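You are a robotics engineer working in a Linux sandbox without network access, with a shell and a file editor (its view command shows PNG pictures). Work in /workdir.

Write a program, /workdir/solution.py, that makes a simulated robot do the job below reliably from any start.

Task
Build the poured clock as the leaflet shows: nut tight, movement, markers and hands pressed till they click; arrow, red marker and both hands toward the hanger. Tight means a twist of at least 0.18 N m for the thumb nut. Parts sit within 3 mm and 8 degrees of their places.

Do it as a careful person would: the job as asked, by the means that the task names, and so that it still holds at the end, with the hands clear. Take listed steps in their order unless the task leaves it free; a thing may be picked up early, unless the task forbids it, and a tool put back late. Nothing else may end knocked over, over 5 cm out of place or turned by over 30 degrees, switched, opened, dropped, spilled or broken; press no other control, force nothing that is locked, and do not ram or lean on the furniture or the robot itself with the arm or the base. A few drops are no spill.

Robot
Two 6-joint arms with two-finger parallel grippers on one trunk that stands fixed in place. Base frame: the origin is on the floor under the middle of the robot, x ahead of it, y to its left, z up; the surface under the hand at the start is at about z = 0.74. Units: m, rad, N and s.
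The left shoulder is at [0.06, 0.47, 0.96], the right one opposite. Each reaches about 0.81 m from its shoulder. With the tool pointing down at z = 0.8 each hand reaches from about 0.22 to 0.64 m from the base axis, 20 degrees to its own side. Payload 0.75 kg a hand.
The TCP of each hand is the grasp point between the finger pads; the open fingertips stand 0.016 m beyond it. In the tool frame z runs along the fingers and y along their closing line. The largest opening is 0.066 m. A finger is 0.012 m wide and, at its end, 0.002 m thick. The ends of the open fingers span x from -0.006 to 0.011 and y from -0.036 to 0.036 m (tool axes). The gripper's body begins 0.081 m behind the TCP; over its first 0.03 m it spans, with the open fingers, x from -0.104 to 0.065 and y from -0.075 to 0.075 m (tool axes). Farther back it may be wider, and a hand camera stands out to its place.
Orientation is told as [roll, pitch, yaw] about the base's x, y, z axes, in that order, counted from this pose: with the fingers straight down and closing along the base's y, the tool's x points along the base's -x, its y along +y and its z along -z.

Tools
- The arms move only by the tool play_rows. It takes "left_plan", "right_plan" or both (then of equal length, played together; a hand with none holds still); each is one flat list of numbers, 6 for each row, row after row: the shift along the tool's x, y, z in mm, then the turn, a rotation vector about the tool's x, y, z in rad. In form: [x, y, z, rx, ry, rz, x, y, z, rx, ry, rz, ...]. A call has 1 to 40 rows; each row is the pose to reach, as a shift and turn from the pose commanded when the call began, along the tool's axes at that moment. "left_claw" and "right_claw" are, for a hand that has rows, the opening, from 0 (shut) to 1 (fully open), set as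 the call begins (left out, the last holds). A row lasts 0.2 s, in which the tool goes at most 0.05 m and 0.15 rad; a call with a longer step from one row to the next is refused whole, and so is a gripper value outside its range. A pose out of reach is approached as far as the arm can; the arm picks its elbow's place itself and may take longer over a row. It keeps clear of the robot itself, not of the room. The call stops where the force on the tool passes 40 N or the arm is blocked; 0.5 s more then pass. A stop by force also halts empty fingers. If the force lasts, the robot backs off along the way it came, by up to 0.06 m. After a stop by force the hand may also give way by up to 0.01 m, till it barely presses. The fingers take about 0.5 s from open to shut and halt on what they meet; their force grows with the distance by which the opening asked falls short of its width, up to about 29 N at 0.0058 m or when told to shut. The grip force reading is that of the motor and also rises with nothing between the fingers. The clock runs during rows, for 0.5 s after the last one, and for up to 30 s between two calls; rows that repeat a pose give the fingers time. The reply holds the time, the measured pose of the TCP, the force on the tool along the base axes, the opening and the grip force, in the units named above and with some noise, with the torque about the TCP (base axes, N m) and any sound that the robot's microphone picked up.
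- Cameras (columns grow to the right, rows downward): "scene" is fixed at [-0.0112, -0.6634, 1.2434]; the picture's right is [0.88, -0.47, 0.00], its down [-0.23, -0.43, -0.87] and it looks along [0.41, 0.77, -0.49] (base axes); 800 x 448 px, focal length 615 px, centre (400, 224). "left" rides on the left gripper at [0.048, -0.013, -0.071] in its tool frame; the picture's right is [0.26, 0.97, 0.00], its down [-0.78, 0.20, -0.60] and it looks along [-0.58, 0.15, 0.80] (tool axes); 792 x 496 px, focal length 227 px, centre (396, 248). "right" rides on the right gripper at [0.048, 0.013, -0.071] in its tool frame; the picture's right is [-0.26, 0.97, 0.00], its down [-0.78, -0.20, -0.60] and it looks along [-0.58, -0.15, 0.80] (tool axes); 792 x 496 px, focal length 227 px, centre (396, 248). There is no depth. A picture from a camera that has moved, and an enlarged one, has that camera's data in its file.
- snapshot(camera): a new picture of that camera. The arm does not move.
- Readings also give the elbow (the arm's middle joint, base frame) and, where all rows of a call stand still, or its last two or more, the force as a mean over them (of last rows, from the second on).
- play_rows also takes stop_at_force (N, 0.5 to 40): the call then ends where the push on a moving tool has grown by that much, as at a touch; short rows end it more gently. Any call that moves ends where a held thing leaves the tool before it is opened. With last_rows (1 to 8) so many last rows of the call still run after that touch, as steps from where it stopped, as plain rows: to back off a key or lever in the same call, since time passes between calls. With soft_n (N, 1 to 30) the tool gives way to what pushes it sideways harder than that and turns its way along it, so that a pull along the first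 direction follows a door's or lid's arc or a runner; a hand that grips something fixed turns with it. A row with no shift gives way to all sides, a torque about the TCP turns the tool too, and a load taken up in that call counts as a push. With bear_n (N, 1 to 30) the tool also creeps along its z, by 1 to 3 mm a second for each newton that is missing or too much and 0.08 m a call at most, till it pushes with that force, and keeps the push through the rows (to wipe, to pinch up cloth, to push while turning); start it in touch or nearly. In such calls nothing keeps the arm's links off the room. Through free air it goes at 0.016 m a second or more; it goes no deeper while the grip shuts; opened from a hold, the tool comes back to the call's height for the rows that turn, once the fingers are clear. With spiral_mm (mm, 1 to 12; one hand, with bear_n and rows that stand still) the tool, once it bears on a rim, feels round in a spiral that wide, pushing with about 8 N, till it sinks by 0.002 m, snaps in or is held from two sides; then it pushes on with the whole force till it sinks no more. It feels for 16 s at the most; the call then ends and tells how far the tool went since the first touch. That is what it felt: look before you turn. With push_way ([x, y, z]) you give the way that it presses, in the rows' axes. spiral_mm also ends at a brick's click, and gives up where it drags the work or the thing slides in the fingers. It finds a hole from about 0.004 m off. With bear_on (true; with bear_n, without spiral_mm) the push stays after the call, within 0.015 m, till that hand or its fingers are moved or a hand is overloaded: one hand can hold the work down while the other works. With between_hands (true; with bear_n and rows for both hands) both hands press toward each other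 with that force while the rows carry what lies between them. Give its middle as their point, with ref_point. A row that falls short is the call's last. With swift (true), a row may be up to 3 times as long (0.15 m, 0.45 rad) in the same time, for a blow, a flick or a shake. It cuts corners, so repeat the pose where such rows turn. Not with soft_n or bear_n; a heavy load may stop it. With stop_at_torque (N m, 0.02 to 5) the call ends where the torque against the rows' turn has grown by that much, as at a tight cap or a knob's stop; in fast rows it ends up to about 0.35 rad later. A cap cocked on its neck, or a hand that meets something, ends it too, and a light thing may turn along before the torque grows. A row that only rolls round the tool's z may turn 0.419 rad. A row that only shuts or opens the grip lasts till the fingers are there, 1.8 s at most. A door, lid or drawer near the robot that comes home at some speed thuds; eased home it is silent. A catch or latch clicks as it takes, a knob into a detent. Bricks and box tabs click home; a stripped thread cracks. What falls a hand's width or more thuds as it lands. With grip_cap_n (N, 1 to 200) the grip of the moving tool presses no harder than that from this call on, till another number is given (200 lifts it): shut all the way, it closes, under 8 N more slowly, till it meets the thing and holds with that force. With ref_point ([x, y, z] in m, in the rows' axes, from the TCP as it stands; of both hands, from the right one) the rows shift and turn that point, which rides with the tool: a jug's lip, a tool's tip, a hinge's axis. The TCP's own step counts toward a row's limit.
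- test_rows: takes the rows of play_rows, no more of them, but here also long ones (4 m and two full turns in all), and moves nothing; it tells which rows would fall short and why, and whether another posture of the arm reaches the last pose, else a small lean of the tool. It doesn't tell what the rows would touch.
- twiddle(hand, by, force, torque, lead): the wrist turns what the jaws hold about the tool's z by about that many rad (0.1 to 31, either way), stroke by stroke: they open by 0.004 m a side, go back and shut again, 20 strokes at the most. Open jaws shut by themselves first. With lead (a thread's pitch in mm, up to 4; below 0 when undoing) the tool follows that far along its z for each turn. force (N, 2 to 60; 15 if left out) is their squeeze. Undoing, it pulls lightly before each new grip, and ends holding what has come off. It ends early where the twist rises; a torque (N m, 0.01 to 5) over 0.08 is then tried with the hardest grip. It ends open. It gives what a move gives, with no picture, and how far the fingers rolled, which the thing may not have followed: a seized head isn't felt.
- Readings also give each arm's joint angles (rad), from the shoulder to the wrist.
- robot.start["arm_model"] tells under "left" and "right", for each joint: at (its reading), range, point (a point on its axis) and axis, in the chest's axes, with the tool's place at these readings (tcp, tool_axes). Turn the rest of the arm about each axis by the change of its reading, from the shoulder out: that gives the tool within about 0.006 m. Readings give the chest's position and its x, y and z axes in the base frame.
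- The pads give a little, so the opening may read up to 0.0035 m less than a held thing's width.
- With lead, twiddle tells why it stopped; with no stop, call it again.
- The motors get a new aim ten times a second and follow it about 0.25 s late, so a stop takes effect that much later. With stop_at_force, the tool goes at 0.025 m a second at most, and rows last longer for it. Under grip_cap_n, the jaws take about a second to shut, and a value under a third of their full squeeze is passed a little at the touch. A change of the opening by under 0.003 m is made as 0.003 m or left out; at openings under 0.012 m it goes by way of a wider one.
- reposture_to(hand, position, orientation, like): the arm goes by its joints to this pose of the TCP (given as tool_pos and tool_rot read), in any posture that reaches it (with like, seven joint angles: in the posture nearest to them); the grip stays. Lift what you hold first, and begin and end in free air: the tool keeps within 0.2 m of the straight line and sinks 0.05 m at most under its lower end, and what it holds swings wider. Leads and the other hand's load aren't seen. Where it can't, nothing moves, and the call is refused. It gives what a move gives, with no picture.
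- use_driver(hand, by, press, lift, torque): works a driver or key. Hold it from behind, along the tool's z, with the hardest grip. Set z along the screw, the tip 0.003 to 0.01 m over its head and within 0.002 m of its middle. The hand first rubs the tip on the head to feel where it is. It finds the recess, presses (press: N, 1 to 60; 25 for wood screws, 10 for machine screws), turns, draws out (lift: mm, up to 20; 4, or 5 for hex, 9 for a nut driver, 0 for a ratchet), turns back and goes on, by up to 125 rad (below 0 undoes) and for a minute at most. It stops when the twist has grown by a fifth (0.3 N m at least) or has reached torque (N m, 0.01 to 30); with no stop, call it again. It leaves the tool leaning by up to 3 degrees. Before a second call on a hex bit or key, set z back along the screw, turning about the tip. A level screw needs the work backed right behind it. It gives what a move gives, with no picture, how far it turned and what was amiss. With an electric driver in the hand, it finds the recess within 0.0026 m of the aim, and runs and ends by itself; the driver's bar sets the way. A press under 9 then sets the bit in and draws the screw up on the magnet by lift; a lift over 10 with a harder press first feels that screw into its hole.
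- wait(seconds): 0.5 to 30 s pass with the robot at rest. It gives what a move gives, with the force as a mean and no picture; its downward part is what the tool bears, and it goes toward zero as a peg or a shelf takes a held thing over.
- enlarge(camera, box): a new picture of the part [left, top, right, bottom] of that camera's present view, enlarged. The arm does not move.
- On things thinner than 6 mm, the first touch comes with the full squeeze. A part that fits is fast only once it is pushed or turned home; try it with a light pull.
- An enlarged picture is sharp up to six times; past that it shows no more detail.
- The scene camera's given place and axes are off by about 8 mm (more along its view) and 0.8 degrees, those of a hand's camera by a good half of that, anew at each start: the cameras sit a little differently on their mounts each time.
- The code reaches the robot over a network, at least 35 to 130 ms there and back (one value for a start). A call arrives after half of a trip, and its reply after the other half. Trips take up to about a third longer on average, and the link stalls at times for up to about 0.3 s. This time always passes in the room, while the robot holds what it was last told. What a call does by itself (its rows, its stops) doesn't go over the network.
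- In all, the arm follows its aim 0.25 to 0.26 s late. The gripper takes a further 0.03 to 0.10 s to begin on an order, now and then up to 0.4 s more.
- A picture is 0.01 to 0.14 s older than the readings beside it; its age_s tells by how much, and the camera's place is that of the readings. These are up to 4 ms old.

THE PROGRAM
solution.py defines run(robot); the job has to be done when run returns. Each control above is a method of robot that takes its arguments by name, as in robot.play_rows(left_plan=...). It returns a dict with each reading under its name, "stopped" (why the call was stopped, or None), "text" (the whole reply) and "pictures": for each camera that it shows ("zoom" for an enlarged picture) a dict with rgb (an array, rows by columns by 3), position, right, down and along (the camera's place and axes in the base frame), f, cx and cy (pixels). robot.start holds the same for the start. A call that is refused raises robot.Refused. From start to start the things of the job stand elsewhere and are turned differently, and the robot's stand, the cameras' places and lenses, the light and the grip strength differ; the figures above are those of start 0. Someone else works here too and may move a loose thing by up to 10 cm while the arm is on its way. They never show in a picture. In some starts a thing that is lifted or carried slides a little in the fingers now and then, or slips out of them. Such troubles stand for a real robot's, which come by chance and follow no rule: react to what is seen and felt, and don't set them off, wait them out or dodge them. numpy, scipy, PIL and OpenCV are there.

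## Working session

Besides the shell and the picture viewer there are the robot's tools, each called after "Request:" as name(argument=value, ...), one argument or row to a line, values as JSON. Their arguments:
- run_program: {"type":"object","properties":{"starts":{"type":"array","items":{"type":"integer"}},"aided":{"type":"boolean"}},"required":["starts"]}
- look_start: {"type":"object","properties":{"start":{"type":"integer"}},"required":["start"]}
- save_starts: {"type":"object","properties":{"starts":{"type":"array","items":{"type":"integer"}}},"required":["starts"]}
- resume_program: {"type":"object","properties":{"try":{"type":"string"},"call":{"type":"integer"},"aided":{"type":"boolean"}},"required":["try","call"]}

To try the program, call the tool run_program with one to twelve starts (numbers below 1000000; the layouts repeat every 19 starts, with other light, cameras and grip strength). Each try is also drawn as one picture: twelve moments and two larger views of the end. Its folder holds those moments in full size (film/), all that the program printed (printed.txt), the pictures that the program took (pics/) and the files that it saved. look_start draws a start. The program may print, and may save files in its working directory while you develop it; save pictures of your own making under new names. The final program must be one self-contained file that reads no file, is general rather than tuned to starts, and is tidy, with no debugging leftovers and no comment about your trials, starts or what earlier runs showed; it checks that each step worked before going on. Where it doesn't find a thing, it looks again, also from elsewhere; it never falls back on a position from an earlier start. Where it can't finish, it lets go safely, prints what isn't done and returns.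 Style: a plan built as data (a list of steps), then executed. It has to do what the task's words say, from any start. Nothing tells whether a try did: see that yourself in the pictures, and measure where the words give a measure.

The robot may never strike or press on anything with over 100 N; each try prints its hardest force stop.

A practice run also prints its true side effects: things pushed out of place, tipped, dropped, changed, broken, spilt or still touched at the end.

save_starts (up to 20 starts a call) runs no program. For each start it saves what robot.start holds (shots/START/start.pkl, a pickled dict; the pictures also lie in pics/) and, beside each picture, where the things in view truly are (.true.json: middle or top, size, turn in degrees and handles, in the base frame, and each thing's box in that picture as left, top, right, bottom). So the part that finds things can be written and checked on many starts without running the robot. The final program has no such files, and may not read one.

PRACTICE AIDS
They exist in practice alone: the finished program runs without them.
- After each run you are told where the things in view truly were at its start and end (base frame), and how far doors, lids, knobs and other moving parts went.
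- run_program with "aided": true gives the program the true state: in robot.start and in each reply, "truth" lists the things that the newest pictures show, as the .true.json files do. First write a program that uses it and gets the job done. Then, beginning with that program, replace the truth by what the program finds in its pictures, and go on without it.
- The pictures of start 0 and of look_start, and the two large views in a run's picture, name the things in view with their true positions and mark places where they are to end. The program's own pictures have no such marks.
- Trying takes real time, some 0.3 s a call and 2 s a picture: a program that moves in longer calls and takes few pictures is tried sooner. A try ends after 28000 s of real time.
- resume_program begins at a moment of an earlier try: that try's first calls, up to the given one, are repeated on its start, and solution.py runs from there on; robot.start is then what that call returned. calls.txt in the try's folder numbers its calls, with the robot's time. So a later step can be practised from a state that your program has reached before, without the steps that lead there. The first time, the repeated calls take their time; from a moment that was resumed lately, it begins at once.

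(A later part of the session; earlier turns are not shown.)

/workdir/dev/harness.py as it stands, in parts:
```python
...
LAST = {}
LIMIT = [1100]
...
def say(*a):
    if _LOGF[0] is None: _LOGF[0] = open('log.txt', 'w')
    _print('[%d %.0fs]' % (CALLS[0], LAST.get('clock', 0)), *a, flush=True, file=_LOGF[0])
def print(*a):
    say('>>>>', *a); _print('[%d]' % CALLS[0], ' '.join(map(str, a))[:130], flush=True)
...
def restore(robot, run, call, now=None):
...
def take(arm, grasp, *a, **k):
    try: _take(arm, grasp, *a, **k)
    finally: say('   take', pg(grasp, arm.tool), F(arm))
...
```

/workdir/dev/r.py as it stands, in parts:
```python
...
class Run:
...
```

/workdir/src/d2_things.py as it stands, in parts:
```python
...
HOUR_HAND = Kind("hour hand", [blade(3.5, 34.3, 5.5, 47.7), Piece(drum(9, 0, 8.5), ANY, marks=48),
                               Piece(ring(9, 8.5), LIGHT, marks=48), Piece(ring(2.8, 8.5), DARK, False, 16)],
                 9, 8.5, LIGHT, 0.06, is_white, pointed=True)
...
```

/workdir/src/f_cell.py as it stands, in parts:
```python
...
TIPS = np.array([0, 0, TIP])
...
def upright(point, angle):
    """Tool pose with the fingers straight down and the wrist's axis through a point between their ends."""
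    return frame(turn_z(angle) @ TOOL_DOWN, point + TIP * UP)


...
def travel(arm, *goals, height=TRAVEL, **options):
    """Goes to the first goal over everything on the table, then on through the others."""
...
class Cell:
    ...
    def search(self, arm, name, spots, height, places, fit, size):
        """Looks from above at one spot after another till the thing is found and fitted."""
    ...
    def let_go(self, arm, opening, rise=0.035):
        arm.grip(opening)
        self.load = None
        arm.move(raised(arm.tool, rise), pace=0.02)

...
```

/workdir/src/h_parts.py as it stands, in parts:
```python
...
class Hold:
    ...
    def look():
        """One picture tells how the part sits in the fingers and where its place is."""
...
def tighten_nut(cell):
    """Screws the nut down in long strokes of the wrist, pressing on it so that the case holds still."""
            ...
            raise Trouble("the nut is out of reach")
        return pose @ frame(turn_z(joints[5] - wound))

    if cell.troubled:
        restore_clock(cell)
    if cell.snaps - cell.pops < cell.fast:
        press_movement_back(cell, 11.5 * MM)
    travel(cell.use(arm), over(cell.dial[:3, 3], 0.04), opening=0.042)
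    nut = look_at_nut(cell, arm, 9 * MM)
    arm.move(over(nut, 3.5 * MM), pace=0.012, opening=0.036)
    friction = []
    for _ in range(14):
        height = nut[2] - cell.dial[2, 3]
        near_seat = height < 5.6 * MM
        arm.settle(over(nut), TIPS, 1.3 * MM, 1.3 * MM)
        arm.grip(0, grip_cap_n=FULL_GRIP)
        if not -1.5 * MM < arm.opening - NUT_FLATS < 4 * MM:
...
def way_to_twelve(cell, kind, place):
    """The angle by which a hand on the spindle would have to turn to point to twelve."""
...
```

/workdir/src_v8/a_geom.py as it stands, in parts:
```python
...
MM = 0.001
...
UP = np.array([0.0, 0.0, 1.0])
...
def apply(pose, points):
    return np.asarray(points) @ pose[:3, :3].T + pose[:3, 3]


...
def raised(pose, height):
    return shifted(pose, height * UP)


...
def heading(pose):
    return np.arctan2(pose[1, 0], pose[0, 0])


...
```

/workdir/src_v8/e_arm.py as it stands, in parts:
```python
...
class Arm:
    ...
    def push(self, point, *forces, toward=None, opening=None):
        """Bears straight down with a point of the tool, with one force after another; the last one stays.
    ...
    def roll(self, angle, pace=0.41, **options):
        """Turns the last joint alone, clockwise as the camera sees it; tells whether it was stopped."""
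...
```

View /workdir/pics/m2.png

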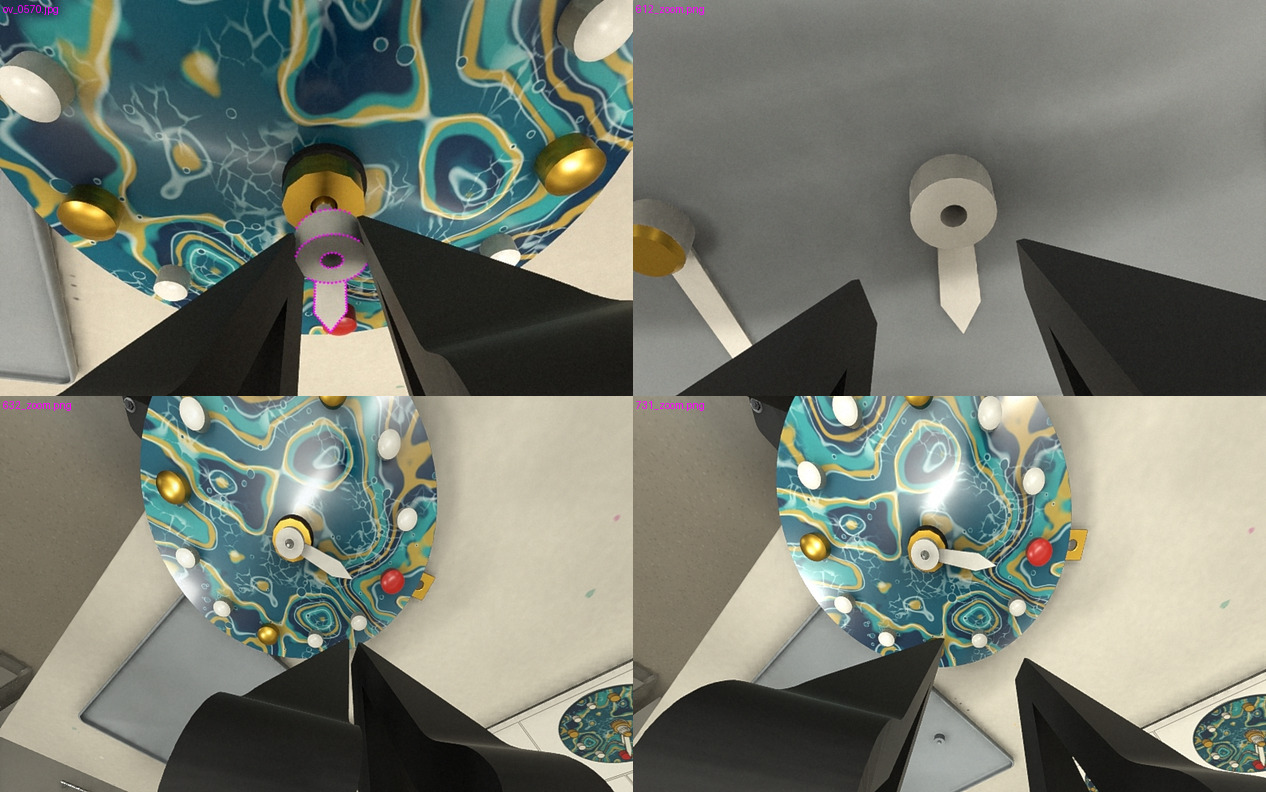

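```bash
cd /workdir && grep -l "had to be turned" runs/*/printed.txt runs/*/log.txt 2>/dev/null | sed 's/\/[a-z]*.txt//' | sort -u | while read d; do echo "$d: $(grep -h 'had to be turned' $d/printed.txt | sed 's/.*the \(hour\|minute\) hand had.*/\1/' | tr '\n' ' ') $(grep -h 'HAND ' $d/log.txt 2>/dev/null | awk '{print $4,$(NF-2)}' | tr '\n' ';' | cut -c1-120)"; done; grep -v 'out of reach' runs/054_start83/log.txt | sed -n '/STEP 22/,$p' | cut -c1-160; grep -v 'out of reach' runs/054_start85/log.txt | grep -B8 -A8 ' pop' | cut -c1-160
cat > /tmp/a.py <<'EOF'
exec(open('/workdir/dev/r.py').read())
for name,a,b in (('054_start78',585,589),('054_start78',652,656),('054_start83',622,628)):
  R=Run(name)
  for l in R.log:
    if a<=l[0]<=b and 'left_tool_pos' in l[3]:
        r=l[3]; print(l[0], r['left_tool_pos'], r['left_joint angles'][-1], r['left_force'], r['left_ft_torque'], r['left_width'], r['left_gripper_force'], r.get('heard'), r['stopped'])
  print()
EOF
python3 /tmp/a.py
```

```text
runs/040_start48: hour  hour 151.0;hour 5.0;minute 1.0;
runs/042_start52: hour  hour -8.0;hour -1.0;minute -3.0;
runs/042_start58: hour hour hour  hour 19.0;hour 6.0;hour 6.0;hour 2.0;minute -1.0;
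runs/042_start62: minute  hour -2.0;minute 5.0;minute -0.0;
runs/043_start58: hour hour hour hour hour hour hour hour hour hour  hour 28.0;hour 28.0;hour 28.0;hour 28.0;hour 28.0;hour 28.0;hour 28.0;hour 28.0;hour 28.0;hour 28.0;
runs/045_start52: hour hour minute minute  hour -5.0;hour -5.0;hour 3.0;minute -5.0;minute -5.0;minute -4.0;
runs/054_start78: hour hour hour hour hour hour hour hour hour hour  hour 9.0;hour 9.0;hour 9.0;hour 9.0;hour 9.0;hour 9.0;hour 9.0;hour 9.0;hour 9.0;hour 9.0;
runs/054_start83: minute  hour 3.0;minute 8.0;minute 1.0;
[593 795s] ==== STEP 22 press on the minute hand
[593 795s]    hold right pitch 16 first 0 last 35 cost 1.6
[596 801s]    located [ 466.3 -224.3  743.4] h-0.7 t0.0 moved [-0.5 -0.4  1.1] 
[599 804s]    take [ 0.1 -0.5  0.4] mm [ 0.3  0.3 -0.5] deg F[-0.2, 1.0, -1.0] w12.9
[601 808s]     refit [-0.4 -0.1 -0.4] mm [0.5 0.6 1.6] deg q0.79 n77
[601 808s]    AIM minute hand turned -2.0 clear 1.7
[601 808s]     dial [332.9  72.3 772.3] h32.0 t0.1 | [-0.3 -0.2 -1.8] mm [ 0.   0.1 -2.2] deg n185
[609 815s]       lined    [1.1 0.9 9.7] tilt 1.0 h0.0 F[0.4, 2.2, -1.5] w12.9
[610 816s]       lower 4  [1.3 1.9 6. ] tilt 0.9 h0.1 F[-0.7, -0.3, 2.8] w12.9
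[611 817s]       lower -6 [ 1.9  3.5 14.4] tilt 0.5 h-0.1 F[1.8, 4.0, -3.8] w12.9
[611 817s]     PECK minute hand False
[612 817s]     refit [ 0.3  0.2 -0.6] mm [-0.3  0.2  0.2] deg q0.80 n78
[612 817s]    AIM minute hand turned 6.0 clear 1.7
[612 817s]     dial [332.8  72.5 772.1] h32.0 t0.1 | [-0.1  0.2 -0.2] mm [0.2 0.  0. ] deg n175
[613 818s]       lined    [0.3 1.  9.4] tilt 1.1 h0.3 F[-3.4, -7.9, 1.5] w12.9
[614 819s]       lower 4  [ 0.2 -0.1  2.8] tilt 1.4 h0.1 F[-2.2, -4.9, 2.2] w12.9
[614 819s]     PECK minute hand True
[615 821s]    !! play_rows snap None
[615 821s]       push 20  [ 0.8 -0.6  0.1] tilt 1.9 h-0.4 F[2.2, 5.2, -4.0] w12.9
[620 830s]     dial [333.6  71.8 773.9] h35.0 t0.2 | [ 0.9 -0.7  1.7] mm [-0.2 -0.1  3. ] deg n310
[620 830s]    HAND minute hand amiss 8.0 clear 5.6
[624 835s]    take [-0.7  1.2 -0.6] mm [0.2 0.1 0. ] deg F[-1.0, 0.9, -0.7] w12.9
[625 836s]    !! play_rows pop None
[626 838s]    !! play_rows snap None
[626 838s] >>>> press on the minute hand: the minute hand had to be turned
[628 840s]    recovered
[630 841s]     dial [334.1  71.6 773.4] h36.7 t0.3 | [ 0.4 -0.2 -0.4] mm [-0.2 -0.2  1.7] deg n311
[630 841s]    HAND minute hand amiss 1.0 clear 5.8
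[630 841s] >>>> The clock is built.
[631 844s] >>>> end; sim 844 real 1877 s
[435 592s]       lower 4  [0.1 0.3 6.9] tilt 1.3 h-0.1 F[-5.0, -8.8, 6.2] w11.8
[436 593s]       push 8   [-1.5 -2.4  2.1] tilt 0.5 h-0.3 F[3.3, 7.3, 9.5] w11.8
[436 593s]     PECK white marker True
[437 594s]       push 0   [-1.5 -2.3  2.3] tilt 0.6 h-0.5 F[1.1, 2.9, -1.0] w11.8
[442 603s]     dial [329.6  57.8 771.6] h23.7 t0.2 | [ 0.1 -0.3 -0.5] mm [-0.2  0.3 -1.7] deg n100
[442 603s]    spot white marker [-0.5 -0.2  2.7] mm [-0.1 -0.2  0.4] deg q0.96 
[442 603s]     PRESS ON left pitch 0 [406.6  49.  784.2]
[445 606s]       lower    [ 0.7 -0.1  0.4] F[-5.9, 6.3, 6.0] w3.4
[446 608s]    !! play_rows snap, pop None
[446 608s]       push 22  [ 0.6  0.8 -0.6] F[-3.5, 4.3, -0.1] w3.4
[449 611s]     dial [329.4  57.5 772.8] h24.0 t0.2 | [-0.1 -0.3  1.2] mm [-0.1  0.   0.4] deg n199
[450 611s]     dial [329.5  57.5 772.8] h24.0 t0.2 | [ 0. -0. -0.] mm [-0. -0.  0.] deg n198
[450 611s]    spot thumb nut [-0.8  0.1  0.8] mm [-0.3 -0.2 -0.2] deg q0.81 
[450 611s]    nut [-0.8  0.2  4.8] twist 0.08
[450 611s]     PRESS ON left pitch 0 [328.7  57.7 786.6]
[453 615s]       lower    [-0.2  0.1 -0.3] F[-2.0, 4.6, 6.3] w15.5
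[454 617s]    !! play_rows snap None
585 [0.3364, 0.0574, 0.8052] -0.002 [-0.5, 0.6, -0.8] [0.13, 0.0, 0.06] 0.0316 0.1 None None
586 [0.3372, 0.0573, 0.805] -0.003 [1.6, -2.3, -0.2] [0.04, 0.14, 0.03] 0.0167 33.1 None None
587 [0.3379, 0.0561, 0.8051] 0.141 [4.5, -6.2, -0.1] [0.14, 0.02, -0.06] 0.0161 32.5 None None
588 [0.3377, 0.0564, 0.8051] 0.148 [2.0, -2.9, -0.5] [-0.07, -0.02, -0.08] 0.0301 0.1 None None
589 [0.3379, 0.0561, 0.8634] 0.145 [0.7, -1.2, -4.9] [-0.07, -0.08, 0.03] 0.0301 0.0 None None

652 [0.3351, 0.0572, 0.8047] 0.0 [0.8, -0.8, -1.0] [0.1, 0.03, 0.03] 0.0332 0.0 None None
653 [0.3357, 0.0584, 0.8046] -0.002 [-3.3, 5.8, 0.8] [-0.18, -0.08, 0.04] 0.0167 33.6 None None
654 [0.3358, 0.058, 0.8046] 0.148 [2.8, -3.6, -2.3] [0.08, 0.03, -0.15] 0.0167 33.4 None None
655 [0.3362, 0.0581, 0.8046] 0.155 [2.5, -3.5, -1.0] [0.05, 0.07, -0.04] 0.0298 0.1 None None
656 [0.3367, 0.0568, 0.8653] 0.159 [0.4, -0.1, -4.5] [-0.04, -0.03, -0.1] 0.0298 0.1 None None

622 [0.3197, 0.0689, 0.8176] -0.04 [-0.1, -0.9, 3.0] [0.05, 0.06, 0.01] 0.0277 0.0 None None
623 [0.3192, 0.069, 0.8174] -0.04 [-0.6, 1.8, -2.2] [-0.04, 0.02, 0.0] 0.0277 0.0 None None
624 [0.3189, 0.069, 0.8173] -0.04 [-1.0, 0.9, -0.7] [0.0, -0.1, 0.03] 0.0129 33.2 None None
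625 [0.3191, 0.0694, 0.8173] 0.094 [-1.1, 2.5, 0.3] [0.01, 0.05, -0.05] 0.0129 33.1 pop None
626 [0.3191, 0.0691, 0.8169] 0.098 [-1.1, 1.4, 1.1] [-0.05, 0.03, 0.11] 0.0129 33.0 snap None
627 [0.3189, 0.0685, 0.817] 0.096 [-0.5, -0.8, -0.9] [0.13, 0.04, 0.08] 0.0298 0.1 None None
628 [0.3195, 0.0666, 0.8623] 0.096 [0.1, -0.5, -4.8] [-0.06, -0.08, -0.05] 0.0298 0.2 None None
```

```bash
cd /workdir && cat > dev/x.py <<'EOF'
def experiment(robot):
    LIMIT[0] = 600
    cell = restore(robot, '054_start79', 119, now=164); LAST['cell'] = cell
    cell.troubled = False
    arm = cell.left
    view = arm.look(); say('TRUTH', [t for t in LAST.get('truth', []) if 'nut' in t['name'] or 'washer' in t['name']])
    try: tighten_nut(cell); say('tightened')
    except Trouble as t: say('trouble', t)
    view = arm.look(); say('TRUTH', [t for t in LAST.get('truth', []) if 'nut' in t['name'] or 'washer' in t['name']])
EOF
sed -i 's/nut = look_at_nut(cell, arm, 9 \* MM)/nut = look_at_nut(cell, arm, 7 * MM)/' src/h_parts.py; ./build.sh dev/x.py; sed -i 's/nut = look_at_nut(cell, arm, 7 \* MM)/nut = look_at_nut(cell, arm, 9 * MM)/' src/h_parts.py
```

```text
2550 solution.py
```

Request:
resume_program(
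  try="054_start79",
  call=164,
  aided=true,
)

```text
start 79: the program ran to its end; ended at 503 s after 107 calls; force stops 0; side effects: none; picture: runs/055_start79/film.png
truly, at the start (base frame, m): clock case middle [0.371, 0.112, 0.753], turned 135.0 degrees; poured dial middle [0.472, 0.413, 0.792], turned -94.0 degrees; rubber washer middle [0.44, -0.096, 0.754], turned 92.0 degrees; clock movement middle [0.314, 0.423, 0.771], turned -94.0 degrees; thumb nut middle [0.615, -0.159, 0.744], turned -64.0 degrees; twelve marker middle [0.288, -0.202, 0.75], turned 92.0 degrees; hour marker middle [0.339, -0.252, 0.75], turned 92.0 degrees; hour marker middle [0.285, -0.098, 0.75], turned 92.0 degrees; quarter marker middle [0.336, -0.148, 0.75], turned 92.0 degrees; hour marker middle [0.388, -0.199, 0.75], turned 92.0 degrees; hour marker middle [0.289, -0.254, 0.75], turned 92.0 degrees; quarter marker middle [0.385, -0.095, 0.75], turned 92.0 degrees; hour marker middle [0.286, -0.15, 0.75], turned 92.0 degrees; hour marker middle [0.338, -0.2, 0.75], turned 92.0 degrees; quarter marker middle [0.389, -0.251, 0.75], turned 92.0 degrees; hour marker middle [0.335, -0.096, 0.75], turned 92.0 degrees
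truly, at the end (base frame, m): clock case middle [0.344, 0.072, 0.753], turned -73.0 degrees; poured dial middle [0.322, 0.065, 0.77], turned -72.0 degrees; rubber washer middle [0.322, 0.065, 0.774], turned 36.0 degrees; clock movement middle [0.316, 0.064, 0.775], turned -73.0 degrees; thumb nut middle [0.321, 0.066, 0.781], turned 172.0 degrees; twelve marker middle [0.288, -0.202, 0.75], turned 92.0 degrees; hour marker middle [0.339, -0.252, 0.75], turned 92.0 degrees; hour marker middle [0.284, -0.098, 0.75], turned 92.0 degrees; quarter marker middle [0.336, -0.148, 0.75], turned 92.0 degrees; hour marker middle [0.388, -0.199, 0.75], turned 92.0 degrees; hour marker middle [0.289, -0.254, 0.75], turned 92.0 degrees; quarter marker middle [0.384, -0.095, 0.75], turned 92.0 degrees; hour marker middle [0.286, -0.15, 0.75], turned 92.0 degrees; hour marker middle [0.338, -0.2, 0.75], turned 92.0 degrees; quarter marker middle [0.389, -0.251, 0.75], turned 92.0 degrees; hour marker middle [0.334, -0.097, 0.75], turned 92.0 degrees
[271] end; sim 502 real 612 s
```

```bash
cd /workdir && grep -v 'out of reach' runs/055_start79/log.txt | grep -v '    dial \|spot' | cut -c1-700; grep -v 'out of reach' runs/043_start58/log.txt | sed -n '/STEP 21/,$p' | cut -c1-160 | head -50
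```

```text
[165 0s] TRUTH [{'name': 'rubber washer', 'centre': [0.323, 0.063, 0.774], 'size': [0.028, 0.028, 0.004], 'yaw': 83.0, 'tilt': 0, 'foot_top_z': [0.772, 0.776]}, {'name': 'thumb nut', 'centre': [0.323, 0.063, 0.781], 'size': [0.026, 0.026, 0.009], 'yaw': -124.0, 'tilt': 180, 'foot_top_z': [0.776, 0.785]}]
[168 270s]    nut [ 0.6 -0.1  4.2] twist -0.05
[175 287s]    nut [-0.9  0.7  4.2] twist -0.05
[182 303s]    nut [-0.1  1.1  4.4] twist -0.12
[189 321s]    nut [0.2 1.1 4.2] twist -0.06
[196 337s]    nut [-0.3  0.4  4.3] twist -0.03
[203 353s]    nut [0.6 0.7 4.2] twist -0.05
[210 370s]    nut [0.6 0.1 4.2] twist -0.13
[219 388s]    nut [0.7 1.1 4.2] twist -0.07
[226 402s]    nut [0.4 1.  4.4] twist -0.05
[233 420s]    nut [0.  1.2 4.3] twist -0.1
[241 436s]    nut [0.2 0.4 4.1] twist -0.09
[248 452s]    nut [0.4 1.1 4.3] twist -0.06
[256 471s]    nut [0.1 0.9 4.2] twist -0.06
[263 486s]    nut [0.  0.5 4.3] twist -0.06
[270 502s]    nut [-0.2  0.9  4.3] twist -0.1
[270 502s] trouble the nut does not get tight
[271 502s] TRUTH [{'name': 'rubber washer', 'centre': [0.322, 0.065, 0.774], 'size': [0.028, 0.028, 0.004], 'yaw': 36.0, 'tilt': 0, 'foot_top_z': [0.772, 0.776]}, {'name': 'thumb nut', 'centre': [0.321, 0.066, 0.781], 'size': [0.026, 0.026, 0.009], 'yaw': 172.0, 'tilt': 180, 'foot_top_z': [0.776, 0.785]}]
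[271 502s] >>>> end; sim 502 real 612 s
[499 0s] ==== STEP 21 press on the hour hand
[499 0s]    hold right pitch 0 first 10 last 37 cost 0.0
[501 655s]    located [ 512.8 -260.9  745.9] h0.1 t0.0 moved [ 0.3 -0.6 -1.2] | true quarter marker [0.36, -0.091] h-180 t0 z[0.772, 0.783]
[504 658s]    take [1.2 0.6 0.6] mm [ 0.1 -0.5  0.2] deg F[4.3, 2.2, -0.2] w16.6
[506 661s]     refit [-1.4  0.  -0.6] mm [-0.2  0.6  0.3] deg q0.74 n83
[506 661s]     dial [332.3 -20.5 772.1] h26.9 t0.0 | [-0.1  0.1  0.1] mm [0. 0. 0.] deg n216
[513 668s]       lined    [ 1.5  1.1 15.5] tilt 0.8 h-0.1 F[0.9, 1.7, -0.3] w16.8
[514 669s]       lower 4  [-0.2 -0.3  4.8] tilt 0.9 h-0.1 F[-4.2, -4.9, 2.5] w16.8
[514 669s]     PECK hour hand True
[515 670s]    !! play_rows snap None
[515 670s]       push 20  [-0.7 -0.5  0.6] tilt 1.0 h-0.1 F[4.9, 8.0, -3.2] w16.8
[520 679s]     dial [331.8 -21.1 772.6] h26.2 t0.2 | [-0.5 -0.6  0.4] mm [-0.2  0.1 -0.8] deg n375
[520 679s]    HAND hour hand amiss 28.0 clear 4.5
[524 684s]    take [-0.8  1.9 -0.6] mm [0.5 0.4 0.1] deg F[-5.8, 9.3, -0.2] w15.8
[526 686s] >>>> press on the hour hand: the hour hand had to be turned
[528 689s]    recovered
[530 690s]     dial [332.1 -21.3 772.5] h26.3 t0.1 | [ 0.3 -0.2 -0.1] mm [-0.1 -0.   0.1] deg n362
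[530 690s]    HAND hour hand amiss 28.0 clear 4.5
[537 697s]    take [-0.8  1.2 -1.6] mm [ 0.2  0.6 -0. ] deg F[0.0, 0.5, -0.3] w15.8
[539 699s] >>>> press on the hour hand: the hour hand had to be turned
[541 702s]    recovered
[543 703s]     dial [331.7 -20.3 772.5] h26.2 t0.2 | [-0.4  1.  -0. ] mm [-0.2  0.  -0.1] deg n367
[543 703s]    HAND hour hand amiss 28.0 clear 4.5
[549 710s]    take [ 0.4 -1.6 -1.3] mm [-0.4  0.4  0.1] deg F[6.3, -10.3, 1.1] w15.8
[551 712s] >>>> press on the hour hand: the hour hand had to be turned
[553 714s]    recovered
[555 715s]     dial [332.1 -20.2 772.7] h26.2 t0.2 | [0.4 0.2 0.2] mm [-0.2  0.1 -0. ] deg n368
[555 715s]    HAND hour hand amiss 28.0 clear 4.5
[559 720s]    take [-0.9  1.4 -1.1] mm [0.2 0.3 0.1] deg F[-2.7, 6.2, 0.4] w15.8
[561 723s] >>>> press on the hour hand: the hour hand had to be turned
[563 726s]    recovered
[565 726s]     dial [332.2 -19.9 772.7] h25.8 t0.2 | [ 0.1  0.3 -0. ] mm [-0.1  0.1 -0.4] deg n368
[565 726s]    HAND hour hand amiss 28.0 clear 4.5
[569 732s]    take [-0.5  1.  -0.2] mm [ 0.5  0.4 -0.1] deg F[-2.3, 2.8, 0.6] w15.8
[571 734s] >>>> press on the hour hand: the hour hand had to be turned
[573 737s]    recovered
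[575 738s]     dial [332.5 -20.6 772.6] h25.9 t0.1 | [ 0.3 -0.7 -0. ] mm [-0.1  0.1  0.1] deg n371
[575 738s]    HAND hour hand amiss 28.0 clear 4.5
[579 743s]    take [ 0.2  0.7 -0.5] mm [0.2 0.3 0.1] deg F[1.1, -2.0, -0.7] w15.8
[581 745s] >>>> press on the hour hand: the hour hand had to be turned
[583 748s]    recovered
[585 749s]     dial [333.1 -20.9 772.5] h25.9 t0.2 | [ 0.6 -0.3 -0.1] mm [-0.1  0.1 -0. ] deg n369
[585 749s]    HAND hour hand amiss 28.0 clear 4.5
[590 754s]    take [ 0.5 -0.1  1.2] mm [-0.3  0.2  0.2] deg F[0.7, -1.9, 0.6] w15.8
[592 757s] >>>> press on the hour hand: the hour hand had to be turned
[594 759s]    recovered
[596 761s]     dial [333.7 -21.  772.5] h25.8 t0.2 | [ 0.6 -0.1  0. ] mm [-0.2 -0.  -0. ] deg n369
[596 761s]    HAND hour hand amiss 28.0 clear 4.5
[600 766s]    take [-0.3  0.6  0.8] mm [0.3 0.4 0. ] deg F[-4.2, 6.9, 0.6] w15.8
[602 768s] >>>> press on the hour hand: the hour hand had to be turned
```

```bash
cd /workdir
cat > dev/x.py <<'EOF'
def experiment(robot):
    LIMIT[0] = 1200
    cell = restore(robot, '054_start78', 560, now=581); LAST['cell'] = cell
    arm = cell.left; kind = HOUR_HAND; seat = 14.5 * MM
    def show(tag):
        r = LAST['reply']; say('      ', tag, 'roll %.2f' % arm.joints[5], 'z %.1f' % ((apply(arm.tool, TIPS)[2] - cell.dial[2, 3]) / MM), r['left_force'], r['left_ft_torque'], 'w%.1f' % (arm.opening / MM))
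    for height, force, sense, steps in ((1.5, 14, -1, 12), (1.5, 14, 1, 12), (4.5, 14, -1, 6), (1.5, 8, -1, 12)):
        amiss = way_to_twelve(cell, kind, seat * UP)
        say('TRIAL', height, force, sense)
        hub = apply(cell.dial, seat * UP)
        grasp = upright(hub + height * MM * UP, heading(cell.dial) - amiss)
        travel(arm, raised(grasp, 0.025), opening=2 * kind.radius + 14 * MM)
        take(arm, grasp, 2 * kind.radius); show('took')
        arm.push(TIPS, force); show('pushed')
        pops = cell.pops
        for k in range(steps):
            arm.roll(0.1 * sense); show('rolled')
            if cell.pops > pops: break
        arm.push(TIPS, 0)
        cell.let_go(arm, 0.032)
        if cell.pops > pops:
            amiss = way_to_twelve(cell, kind, seat * UP)
            grasp = upright(hub + 2.5 * MM * UP, heading(cell.dial) - amiss)
            travel(arm, raised(grasp, 0.025), opening=2 * kind.radius + 14 * MM)
            take(arm, grasp, 2 * kind.radius); arm.roll(-amiss, 0.15); show('aimed')
            snaps = cell.snaps
            for f in (14, 20, 28):
                if cell.snaps == snaps: arm.push(TIPS, 0.3 * f, 0.65 * f, f, f, 0.5 * f, 0); show('press %d' % f)
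            cell.let_go(arm, 0.032)
    way_to_twelve(cell, kind, seat * UP)
EOF
./build.sh dev/x.py; cat src/a_geom.py
```

```text
2571 solution.py
"""Builds the poured clock with two soft arms, guided by the cameras on the hands."""
import itertools

import cv2
import numpy as np
from scipy.spatial.transform import Rotation

MM = 0.001
DEG = np.pi / 180
UP = np.array([0.0, 0.0, 1.0])
TOOL_DOWN = np.diag([-1.0, 1.0, -1.0])


class Trouble(Exception):
    """Something did not go as it should; the step may be tried again."""


# ---------------------------------------------------------------- geometry

def turn(vector):
    return cv2.Rodrigues(np.asarray(vector, float))[0]


def turn_z(angle):
    return turn([0.0, 0.0, angle])


def turn_of(matrix):
    return Rotation.from_matrix(matrix).as_rotvec()


def frame(rotation=np.eye(3), place=(0.0, 0.0, 0.0)):
    pose = np.eye(4)
    pose[:3, :3], pose[:3, 3] = rotation, place
    return pose


def inverse(pose):
    return frame(pose[:3, :3].T, -pose[:3, :3].T @ pose[:3, 3])


def apply(pose, points):
    return np.asarray(points) @ pose[:3, :3].T + pose[:3, 3]


def shifted(pose, shift):
    return frame(pose[:3, :3], pose[:3, 3] + shift)


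def raised(pose, height):
    return shifted(pose, height * UP)


def nudged(pose, step):
    """The pose after a shift and a turn about its own origin, both along the outer axes."""
    return frame(turn(step[3:]) @ pose[:3, :3], pose[:3, 3] + step[:3])


def gap(pose, goal):
    """The step that nudges pose into goal."""
    return np.r_[goal[:3, 3] - pose[:3, 3], turn_of(goal[:3, :3] @ pose[:3, :3].T)]


def heading(pose):
    return np.arctan2(pose[1, 0], pose[0, 0])


def tilt(pose):
    return np.arccos(np.clip(pose[2, 2], -1, 1))


def level(place, angle=0.0):
    return frame(turn_z(angle), place)


def levelled(pose, height):
    return level([pose[0, 3], pose[1, 3], height], heading(pose))


def level_at(pose):
    return levelled(pose, pose[2, 3])


def resting(pose):
    """A thing that seems nearly level is taken to stand flat."""
    return level_at(pose) if tilt(pose) < 4 * DEG else pose


def wrap(angle):
    return (angle + np.pi) % (2 * np.pi) - np.pi


def bearing(vector):
    return np.arctan2(vector[1], vector[0])


def way(angle):
    return np.array([np.cos(angle), np.sin(angle), 0.0])


def length(vector):
    return np.linalg.norm(vector, axis=-1)


def cross_matrix(v):
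    return np.array([[0, -v[2], v[1]], [v[2], 0, -v[0]], [-v[1], v[0], 0]])


def lever(offset):
    """Maps a shift and turn at one point to the shift and turn at a point offset from it."""
    matrix = np.eye(6)
    matrix[:3, 3:] = -cross_matrix(offset)
    return matrix


def in_axes(rotation):
    return np.kron(np.eye(2), rotation)
```

Request:
resume_program(
  try="054_start78",
  call=581,
)

```text
start 78: the program ran to its end; ended at 903 s after 93 calls; force stops 0; side effects: none; picture: runs/056_start78/film.png
truly, at the start (base frame, m): clock case middle [0.499, 0.133, 0.753], turned -158.0 degrees; poured dial middle [0.479, 0.463, 0.792], turned -93.0 degrees; rubber washer middle [0.502, -0.084, 0.754], turned 90.0 degrees; clock movement middle [0.321, 0.473, 0.771], turned -93.0 degrees; thumb nut middle [0.59, -0.119, 0.748], turned 136.0 degrees; twelve marker middle [0.347, -0.186, 0.75], turned 90.0 degrees; hour marker middle [0.398, -0.238, 0.75], turned 90.0 degrees; hour marker middle [0.347, -0.082, 0.75], turned 90.0 degrees; quarter marker middle [0.397, -0.134, 0.75], turned 90.0 degrees; hour marker middle [0.447, -0.185, 0.75], turned 90.0 degrees; hour marker middle [0.348, -0.238, 0.75], turned 90.0 degrees; quarter marker middle [0.447, -0.081, 0.75], turned 90.0 degrees; hour marker middle [0.347, -0.134, 0.75], turned 90.0 degrees; hour marker middle [0.397, -0.186, 0.75], turned 90.0 degrees; quarter marker middle [0.448, -0.237, 0.75], turned 90.0 degrees; hour marker middle [0.397, -0.082, 0.75], turned 90.0 degrees
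truly, at the end (base frame, m): clock case middle [0.355, 0.084, 0.753], turned -56.0 degrees; poured dial middle [0.335, 0.071, 0.77], turned -56.0 degrees; rubber washer middle [0.335, 0.071, 0.774], turned 92.0 degrees; clock movement middle [0.331, 0.068, 0.775], turned -56.0 degrees; thumb nut middle [0.335, 0.071, 0.78], turned 143.0 degrees; twelve marker middle [0.399, 0.115, 0.778], turned 66.0 degrees; hour marker middle [0.34, -0.007, 0.778], turned 94.0 degrees; hour marker middle [0.329, 0.149, 0.778], turned 156.0 degrees; quarter marker middle [0.27, 0.027, 0.778], turned 114.0 degrees; hour marker middle [0.301, 0.001, 0.778], turned 85.0 degrees; hour marker middle [0.405, 0.037, 0.778], turned 45.0 degrees; quarter marker middle [0.291, 0.136, 0.778], turned 83.0 degrees; hour marker middle [0.369, 0.141, 0.778], turned 55.0 degrees; hour marker middle [0.413, 0.076, 0.778], turned 64.0 degrees; quarter marker middle [0.379, 0.006, 0.778], turned 95.0 degrees; hour marker middle [0.265, 0.105, 0.778], turned 105.0 degrees
[674] end; sim 903 real 215 s
```

```bash
cd /workdir && grep -v 'out of reach' runs/056_start78/log.txt | cut -c1-150
```

```text
[584 797s]     dial [326.5  59.9 769.1] h28.7 t0.4 | [-0.9 -1.2 -2.8] mm [ 0.4  0.  -0.9] deg n361
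[584 797s]    HAND hour hand amiss 9.0 clear 4.5
[584 797s] TRIAL 1.5 14 -1
[588 804s]    take [-0.9  0.1  0. ] mm [ 0. -0.  0.] deg F[-0.7, 2.7, -0.1] w16.7
[588 804s]        took roll 1.42 z 16.0 [-0.7, 2.7, -0.1] [-0.06, -0.08, -0.01] w16.7
[589 805s]        pushed roll 1.42 z 15.7 [0.4, -0.5, 17.1] [0.21, 0.23, 0.01] w16.7
[590 805s]        rolled roll 1.51 z 14.7 [-1.5, 3.5, 17.5] [0.18, 0.06, -0.14] w16.7
[591 806s]        rolled roll 1.61 z 14.0 [-0.6, 1.0, 14.6] [0.1, 0.05, -0.02] w16.4
[592 807s]        rolled roll 1.71 z 13.5 [-0.2, 0.2, 13.8] [0.07, 0.07, -0.04] w15.8
[593 808s]        rolled roll 1.82 z 12.9 [-2.5, 3.0, 13.8] [-0.1, 0.03, -0.14] w15.8
[594 808s]        rolled roll 1.90 z 12.8 [-0.7, 2.1, 12.6] [0.03, 0.11, -0.34] w15.8
[595 809s]    !! play_rows pop None
[595 809s]        rolled roll 2.01 z 12.8 [-1.1, 1.5, 13.0] [0.05, 0.03, -0.15] w15.8
[597 811s]    !! play_rows snap None
[600 816s]     dial [326.2  60.3 769.2] h28.7 t0.4 | [-0.4  0.4  0.1] mm [0.4 0.  0. ] deg n367
[600 816s]    HAND hour hand amiss 2.0 clear 4.5
[606 825s]    take [-0.   0.8 -1.9] mm [-0.3  0.3 -0.1] deg F[-1.1, 1.3, -0.3] w16.7
[607 826s]        aimed roll 1.56 z 14.8 [3.3, -3.0, -0.5] [0.23, 0.01, -0.13] w16.7
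[608 827s]        press 14 roll 1.56 z 14.8 [-0.9, 1.1, 0.1] [0.05, 0.02, -0.05] w16.7
[609 829s]        press 20 roll 1.56 z 14.7 [-1.6, 2.7, -0.3] [-0.07, -0.08, 0.01] w16.7
[610 831s]        press 28 roll 1.57 z 13.0 [-2.5, 2.5, 0.1] [-0.14, -0.13, 0.03] w16.7
[614 836s]     dial [325.5  61.8 769. ] h30.1 t0.4 | [-0.7  1.6 -0.1] mm [ 0.4 -0.   1.4] deg n358
[614 836s]    HAND hour hand amiss 2.0 clear 4.5
[614 836s] TRIAL 1.5 14 1
[618 843s]    take [ 0.8 -0.4  0.7] mm [-0.1 -0.2 -0.1] deg F[0.9, -2.3, 0.8] w16.7
[618 843s]        took roll 1.56 z 16.7 [0.9, -2.3, 0.8] [0.03, 0.11, -0.01] w16.7
[619 844s]        pushed roll 1.56 z 16.4 [-0.4, 2.1, 16.9] [-0.07, 0.06, -0.04] w16.7
[620 845s]        rolled roll 1.47 z 15.7 [-1.4, 1.4, 16.4] [0.11, 0.11, 0.18] w16.7
[621 846s]        rolled roll 1.38 z 14.9 [0.5, -0.6, 13.2] [0.13, 0.12, 0.12] w16.4
[622 846s]        rolled roll 1.27 z 14.6 [-0.5, -0.3, 12.8] [-0.03, 0.01, -0.01] w15.8
[623 847s]        rolled roll 1.17 z 14.1 [-2.4, 2.9, 12.6] [-0.09, -0.05, 0.24] w15.8
[624 848s]        rolled roll 1.08 z 13.4 [-1.6, 0.5, 13.6] [0.12, 0.06, 0.46] w15.8
[625 849s]        rolled roll 0.98 z 12.9 [0.0, -3.9, 15.2] [0.24, 0.07, 0.42] w16.4
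[626 849s]        rolled roll 0.88 z 12.8 [-2.6, 1.3, 14.5] [-0.02, 0.04, 0.42] w16.7
[627 850s]        rolled roll 0.77 z 13.0 [-0.9, -1.9, 16.5] [0.09, 0.01, 0.3] w16.4
[628 851s]        rolled roll 0.67 z 12.6 [-1.7, -0.3, 17.2] [0.15, 0.0, 0.13] w15.8
[629 852s]        rolled roll 0.58 z 12.9 [-2.9, 1.1, 17.4] [0.05, -0.02, 0.24] w15.5
[630 853s]        rolled roll 0.48 z 12.8 [-4.8, 4.5, 17.4] [-0.01, 0.0, 0.27] w15.2
[631 853s]        rolled roll 0.37 z 12.8 [-4.5, 6.5, 17.4] [0.09, -0.02, 0.05] w14.9
[636 858s]     dial [326.   61.2 769. ] h30.7 t0.4 | [ 0.5 -0.7 -0. ] mm [ 0.4 -0.   0.6] deg n368
[636 858s]    HAND hour hand amiss 2.0 clear 4.5
[636 858s] TRIAL 4.5 14 -1
[640 865s]    take [-0.4 -0.3  1.1] mm [-0.1  0.1  0.4] deg F[0.7, -1.9, -0.3] w16.7
[640 865s]        took roll 1.58 z 20.1 [0.7, -1.9, -0.3] [0.14, 0.07, 0.04] w16.7
[641 866s]        pushed roll 1.58 z 19.9 [-1.4, 2.0, 14.1] [-0.09, 0.06, -0.02] w16.7
[642 867s]        rolled roll 1.68 z 19.2 [1.9, -2.1, 15.0] [0.21, 0.13, -0.12] w16.7
[643 867s]        rolled roll 1.78 z 18.5 [2.2, -3.6, 14.7] [0.16, 0.11, -0.1] w16.4
[644 868s]        rolled roll 1.88 z 17.8 [2.2, -3.4, 14.1] [0.11, 0.06, -0.02] w15.8
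[645 869s]        rolled roll 1.98 z 17.3 [3.2, -2.9, 13.0] [0.07, 0.14, -0.14] w15.8
[646 870s]        rolled roll 2.07 z 16.9 [3.0, -3.5, 14.1] [0.15, 0.08, -0.37] w15.8
[647 870s]        rolled roll 2.17 z 16.5 [4.1, -4.5, 12.6] [0.11, 0.09, -0.38] w16.1
[652 878s]     dial [325.4  61.3 769.2] h30.9 t0.4 | [-0.6  0.1  0.2] mm [0.4 0.  0.1] deg n362
[652 878s]    HAND hour hand amiss 2.0 clear 4.5
[652 878s] TRIAL 1.5 8 -1
[656 885s]    take [-0.4  1.4 -0.1] mm [0.4 0.2 0. ] deg F[0.6, -0.2, -0.1] w16.7
[656 885s]        took roll 1.58 z 15.9 [0.6, -0.2, -0.1] [0.0, 0.07, -0.01] w16.7
[657 886s]        pushed roll 1.58 z 15.9 [-3.0, 3.0, 10.7] [-0.04, 0.01, 0.06] w16.7
[658 886s]        rolled roll 1.67 z 15.5 [-1.2, 1.6, 8.9] [0.03, 0.04, -0.17] w16.7
[659 887s]        rolled roll 1.77 z 15.0 [-1.8, 3.4, 8.5] [-0.12, -0.05, -0.12] w16.7
[660 888s]        rolled roll 1.88 z 14.4 [2.2, -4.3, 11.1] [0.13, 0.11, 0.02] w15.8
[661 889s]        rolled roll 1.97 z 14.1 [-2.7, 3.1, 9.5] [-0.13, -0.01, -0.15] w15.8
[662 889s]        rolled roll 2.06 z 14.0 [0.3, -1.7, 9.1] [0.07, 0.07, -0.37] w15.8
[663 890s]        rolled roll 2.16 z 13.7 [1.7, -3.3, 9.7] [0.03, -0.06, -0.41] w16.1
[664 891s]        rolled roll 2.27 z 13.7 [-0.8, 0.5, 6.7] [0.04, 0.03, -0.3] w16.4
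[665 892s]        rolled roll 2.36 z 13.7 [0.3, -0.6, 6.4] [0.08, 0.03, -0.23] w16.7
[666 892s]        rolled roll 2.47 z 13.5 [2.5, -3.4, 6.6] [0.09, 0.05, -0.17] w16.1
[667 893s]        rolled roll 2.57 z 13.5 [-0.5, 0.9, 4.7] [-0.21, -0.21, -0.21] w15.5
[668 894s]        rolled roll 2.67 z 13.8 [0.4, -2.9, 5.3] [-0.11, -0.03, -0.19] w15.2
[669 895s]        rolled roll 2.77 z 13.8 [1.4, -2.3, 5.8] [-0.01, 0.01, -0.25] w15.2
[674 903s]     dial [322.8  67.3 769.3] h33.4 t0.4 | [-2.6  6.   0.1] mm [0.4 0.  2.5] deg n354
[674 903s]    HAND hour hand amiss 2.0 clear 4.5
[674 903s] >>>> end; sim 903 real 215 s
```

```bash
cd /workdir && cat > /tmp/b.py <<'EOF'
import glob,re
rows=[]
for f in sorted(glob.glob('/workdir/runs/0[45]*/log.txt')):
    t=open(f).read()
    if any(k in f for k in ('043_','045_','056_')): continue
    for step,name in ((21,'hour'),(22,'minute')):
        m=re.search(r'==== STEP %d.*?(?=HAND %s)HAND %s hand amiss ([-0-9.]+)'%(step,name,name),t,re.S)
        if not m: continue
        s=m.group(0); s=s[s.rfind('   hold '):]
        h=re.search(r'hold (\w+) pitch (\d+) first (-?\d+)',s); l=re.search(r'located .*? h([-0-9.]+)',s)
        if not h or not l: continue
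        ws=re.findall(r'(?:take|lined|push \d+) .* w([0-9.]+)',s)
        ref=sum(float(x) for x in re.findall(r'refit .* \[.* ([-0-9.]+) *\] deg',s)); aim=re.findall(r'AIM .* turned ([-0-9.]+) clear ([-0-9.]+)',s)
        rows.append((name,float(h.group(3))-float(l.group(1)),f.split('/')[-2],h.group(1),h.group(2),ws[0],ws[1],ws[-1],round(ref,1),m.group(1),aim[:3]))
for r in sorted(rows): print(r[0],'twist %.1f'%r[1],*r[2:])
EOF
python3 /tmp/b.py; grep -h -B6 'has turned in the fingers' runs/054_start8[24]/log.txt | cut -c1-150
```

```text
hour twist 0.4 054_start77 right 0 16.7 16.7 16.7 -3.3 -1.0 [('-1.0', '2.5')]
hour twist 0.4 054_start86 right 0 16.7 16.7 16.7 -1.5 -1.0 [('0.0', '2.6')]
hour twist 0.8 054_start83 right 20 16.7 16.7 16.7 0.0 3.0 [('-1.0', '3.9')]
hour twist 2.0 054_start76 right 8 16.8 16.8 16.8 0.1 -1.0 [('-1.0', '3.8')]
hour twist 4.7 046_start52 right 24 16.7 16.7 16.7 1.8 4.0 [('-18.0', '3.7')]
hour twist 5.4 054_start87 right 8 16.6 16.6 16.6 3.8 -1.0 [('-1.0', '3.7')]
hour twist 6.3 054_start80 right 20 16.5 16.5 16.2 0.6 3.0 [('-5.0', '3.6')]
hour twist 7.0 042_start63 right 0 16.8 16.8 16.8 -2.0 0.0 []
hour twist 7.0 054_start82 right 0 16.7 16.7 16.7 0.0 0.0 [('-1.0', '1.8')]
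hour twist 9.0 054_start85 right 16 16.7 16.7 16.4 -0.1 3.0 [('-1.0', '4.0')]
hour twist 9.5 054_start78 right 16 16.4 15.8 15.8 4.4 9.0 [('1.0', '3.8')]
hour twist 9.9 042_start58 right 0 16.3 16.3 16.3 0.1 19.0 []
hour twist 10.0 054_start81 right 16 16.6 16.6 16.6 -0.9 2.0 [('1.0', '3.6')]
hour twist 10.3 042_start54 right 8 16.8 16.8 16.8 -3.6 0.0 []
hour twist 12.1 042_start57 right 4 16.7 16.7 16.7 -0.8 -1.0 []
hour twist 12.9 042_start55 right 8 16.5 16.5 16.5 -0.9 1.0 []
hour twist 19.4 042_start59 right 16 15.8 15.8 15.6 0.0 1.0 []
hour twist 20.4 042_start56 right 16 15.8 15.8 15.8 1.5 -2.0 []
hour twist 26.5 042_start61 right 16 16.1 16.1 15.8 0.4 -2.0 []
hour twist 26.6 042_start60 right 16 15.8 15.8 15.8 -2.3 -1.0 []
hour twist 29.1 042_start53 right 16 16.0 16.0 16.0 -2.4 -2.0 []
hour twist 30.2 042_start62 right 16 15.9 16.1 15.6 -2.6 -2.0 []
hour twist 31.3 042_start52 right 20 16.3 16.3 15.6 0.7 -8.0 []
hour twist 33.7 054_start84 left 0 16.5 16.9 16.9 -0.8 0.0 [('-1.0', '1.7')]
minute twist -2.9 054_start82 right 0 12.9 12.9 12.9 -2.5 0.0 [('1.0', '2.8')]
minute twist -1.1 054_start85 right 16 13.0 13.0 13.0 2.7 -3.0 [('-0.0', '3.1'), ('-2.0', '2.4'), ('-2.0', '2.9')]
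minute twist -0.1 042_start58 right 0 13.0 13.0 13.0 1.0 -1.0 []
minute twist -0.1 054_start81 right 16 12.8 12.8 12.8 -0.9 0.0 [('2.0', '2.0')]
minute twist 0.1 054_start80 right 20 12.9 12.9 12.9 -2.0 0.0 [('0.0', '1.8'), ('6.0', '1.1'), ('5.0', '1.2')]
minute twist 0.3 040_start48 right 0 13.0 13.0 13.0 1.2 1.0 []
minute twist 0.3 054_start77 right 0 13.0 13.0 13.0 0.6 -1.0 [('-0.0', '4.0')]
minute twist 0.5 054_start86 right 0 13.0 13.0 13.0 1.4 -1.0 [('-0.0', '4.5')]
minute twist 0.7 054_start83 right 16 12.9 12.9 12.9 1.8 8.0 [('-2.0', '1.7'), ('6.0', '1.7')]
minute twist 1.0 046_start52 right 20 12.9 12.9 12.9 0.8 -2.0 [('8.0', '2.5')]
minute twist 1.9 054_start76 right 8 13.0 13.0 13.0 -1.7 0.0 [('-1.0', '4.6'), ('-1.0', '4.0')]
minute twist 5.4 054_start87 right 8 13.0 13.0 13.0 1.3 0.0 [('1.0', '4.6')]
minute twist 7.1 042_start63 right 0 12.7 12.7 12.7 1.6 -1.0 []
minute twist 10.2 042_start54 right 8 12.8 12.8 12.6 1.4 -1.0 []
minute twist 10.4 042_start56 right 16 12.7 12.7 12.7 1.4 0.0 []
minute twist 12.0 042_start57 right 4 12.8 12.8 12.8 0.3 -1.0 []
minute twist 12.9 042_start55 right 8 12.8 12.8 12.8 0.1 1.0 []
minute twist 19.4 042_start59 right 16 12.3 12.3 12.5 -0.9 0.0 []
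minute twist 23.8 054_start84 left 0 13.0 13.0 13.0 -0.1 -1.0 [('0.0', '4.7')]
minute twist 26.3 042_start61 right 12 12.5 12.5 12.5 -0.8 -1.0 []
minute twist 26.5 042_start60 right 12 12.6 12.6 12.6 1.8 -2.0 []
minute twist 29.3 042_start53 right 12 12.7 12.7 12.7 1.2 -2.0 []
minute twist 31.3 042_start52 right 16 12.6 12.6 12.6 2.2 -3.0 []
minute twist 60.3 042_start62 right 16 12.6 12.6 12.6 -4.2 5.0 []
[562 722s] ==== STEP 21 press on the hour hand
[562 722s]    hold right pitch 0 first 0 last 25 cost 0.1
[564 725s]    located [ 499.3 -295.2  747.2] h2.9 t0.0 moved [ 0.4 -1.6 -1.3] 
[567 728s]    take [0.3 0.1 0.2] mm [ 0.1 -0.  -0.1] deg F[-0.6, 0.2, -0.4] w16.7
[569 731s]     refit [-0.5  0.  -1. ] mm [ 0.  -0.1 -2.3] deg q0.83 n94
[569 731s]    AIM hour hand turned 1.0 clear 1.5
[569 731s] >>>> press on the hour hand: the hour hand has turned in the fingers
--
[516 644s] ==== STEP 21 press on the hour hand
[516 644s]    hold left pitch 28 first -20 last 8 cost 5.2
[520 650s]    located [452.4 -64.  746.1] h-2.4 t0.0 moved [ 5.4  2.6 -3.1] 
[523 653s]    take [ 2.2 -1.2  2.8] mm [-0.4 -0.4  0.4] deg F[5.8, -12.1, -0.4] w15.6
[525 656s]     refit [-1.8 -0.3  0.5] mm [-0.9 -0.3 -4.2] deg q0.85 n75
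[525 656s]    AIM hour hand turned -13.0 clear 0.4
[525 656s] >>>> press on the hour hand: the hour hand has turned in the fingers
```

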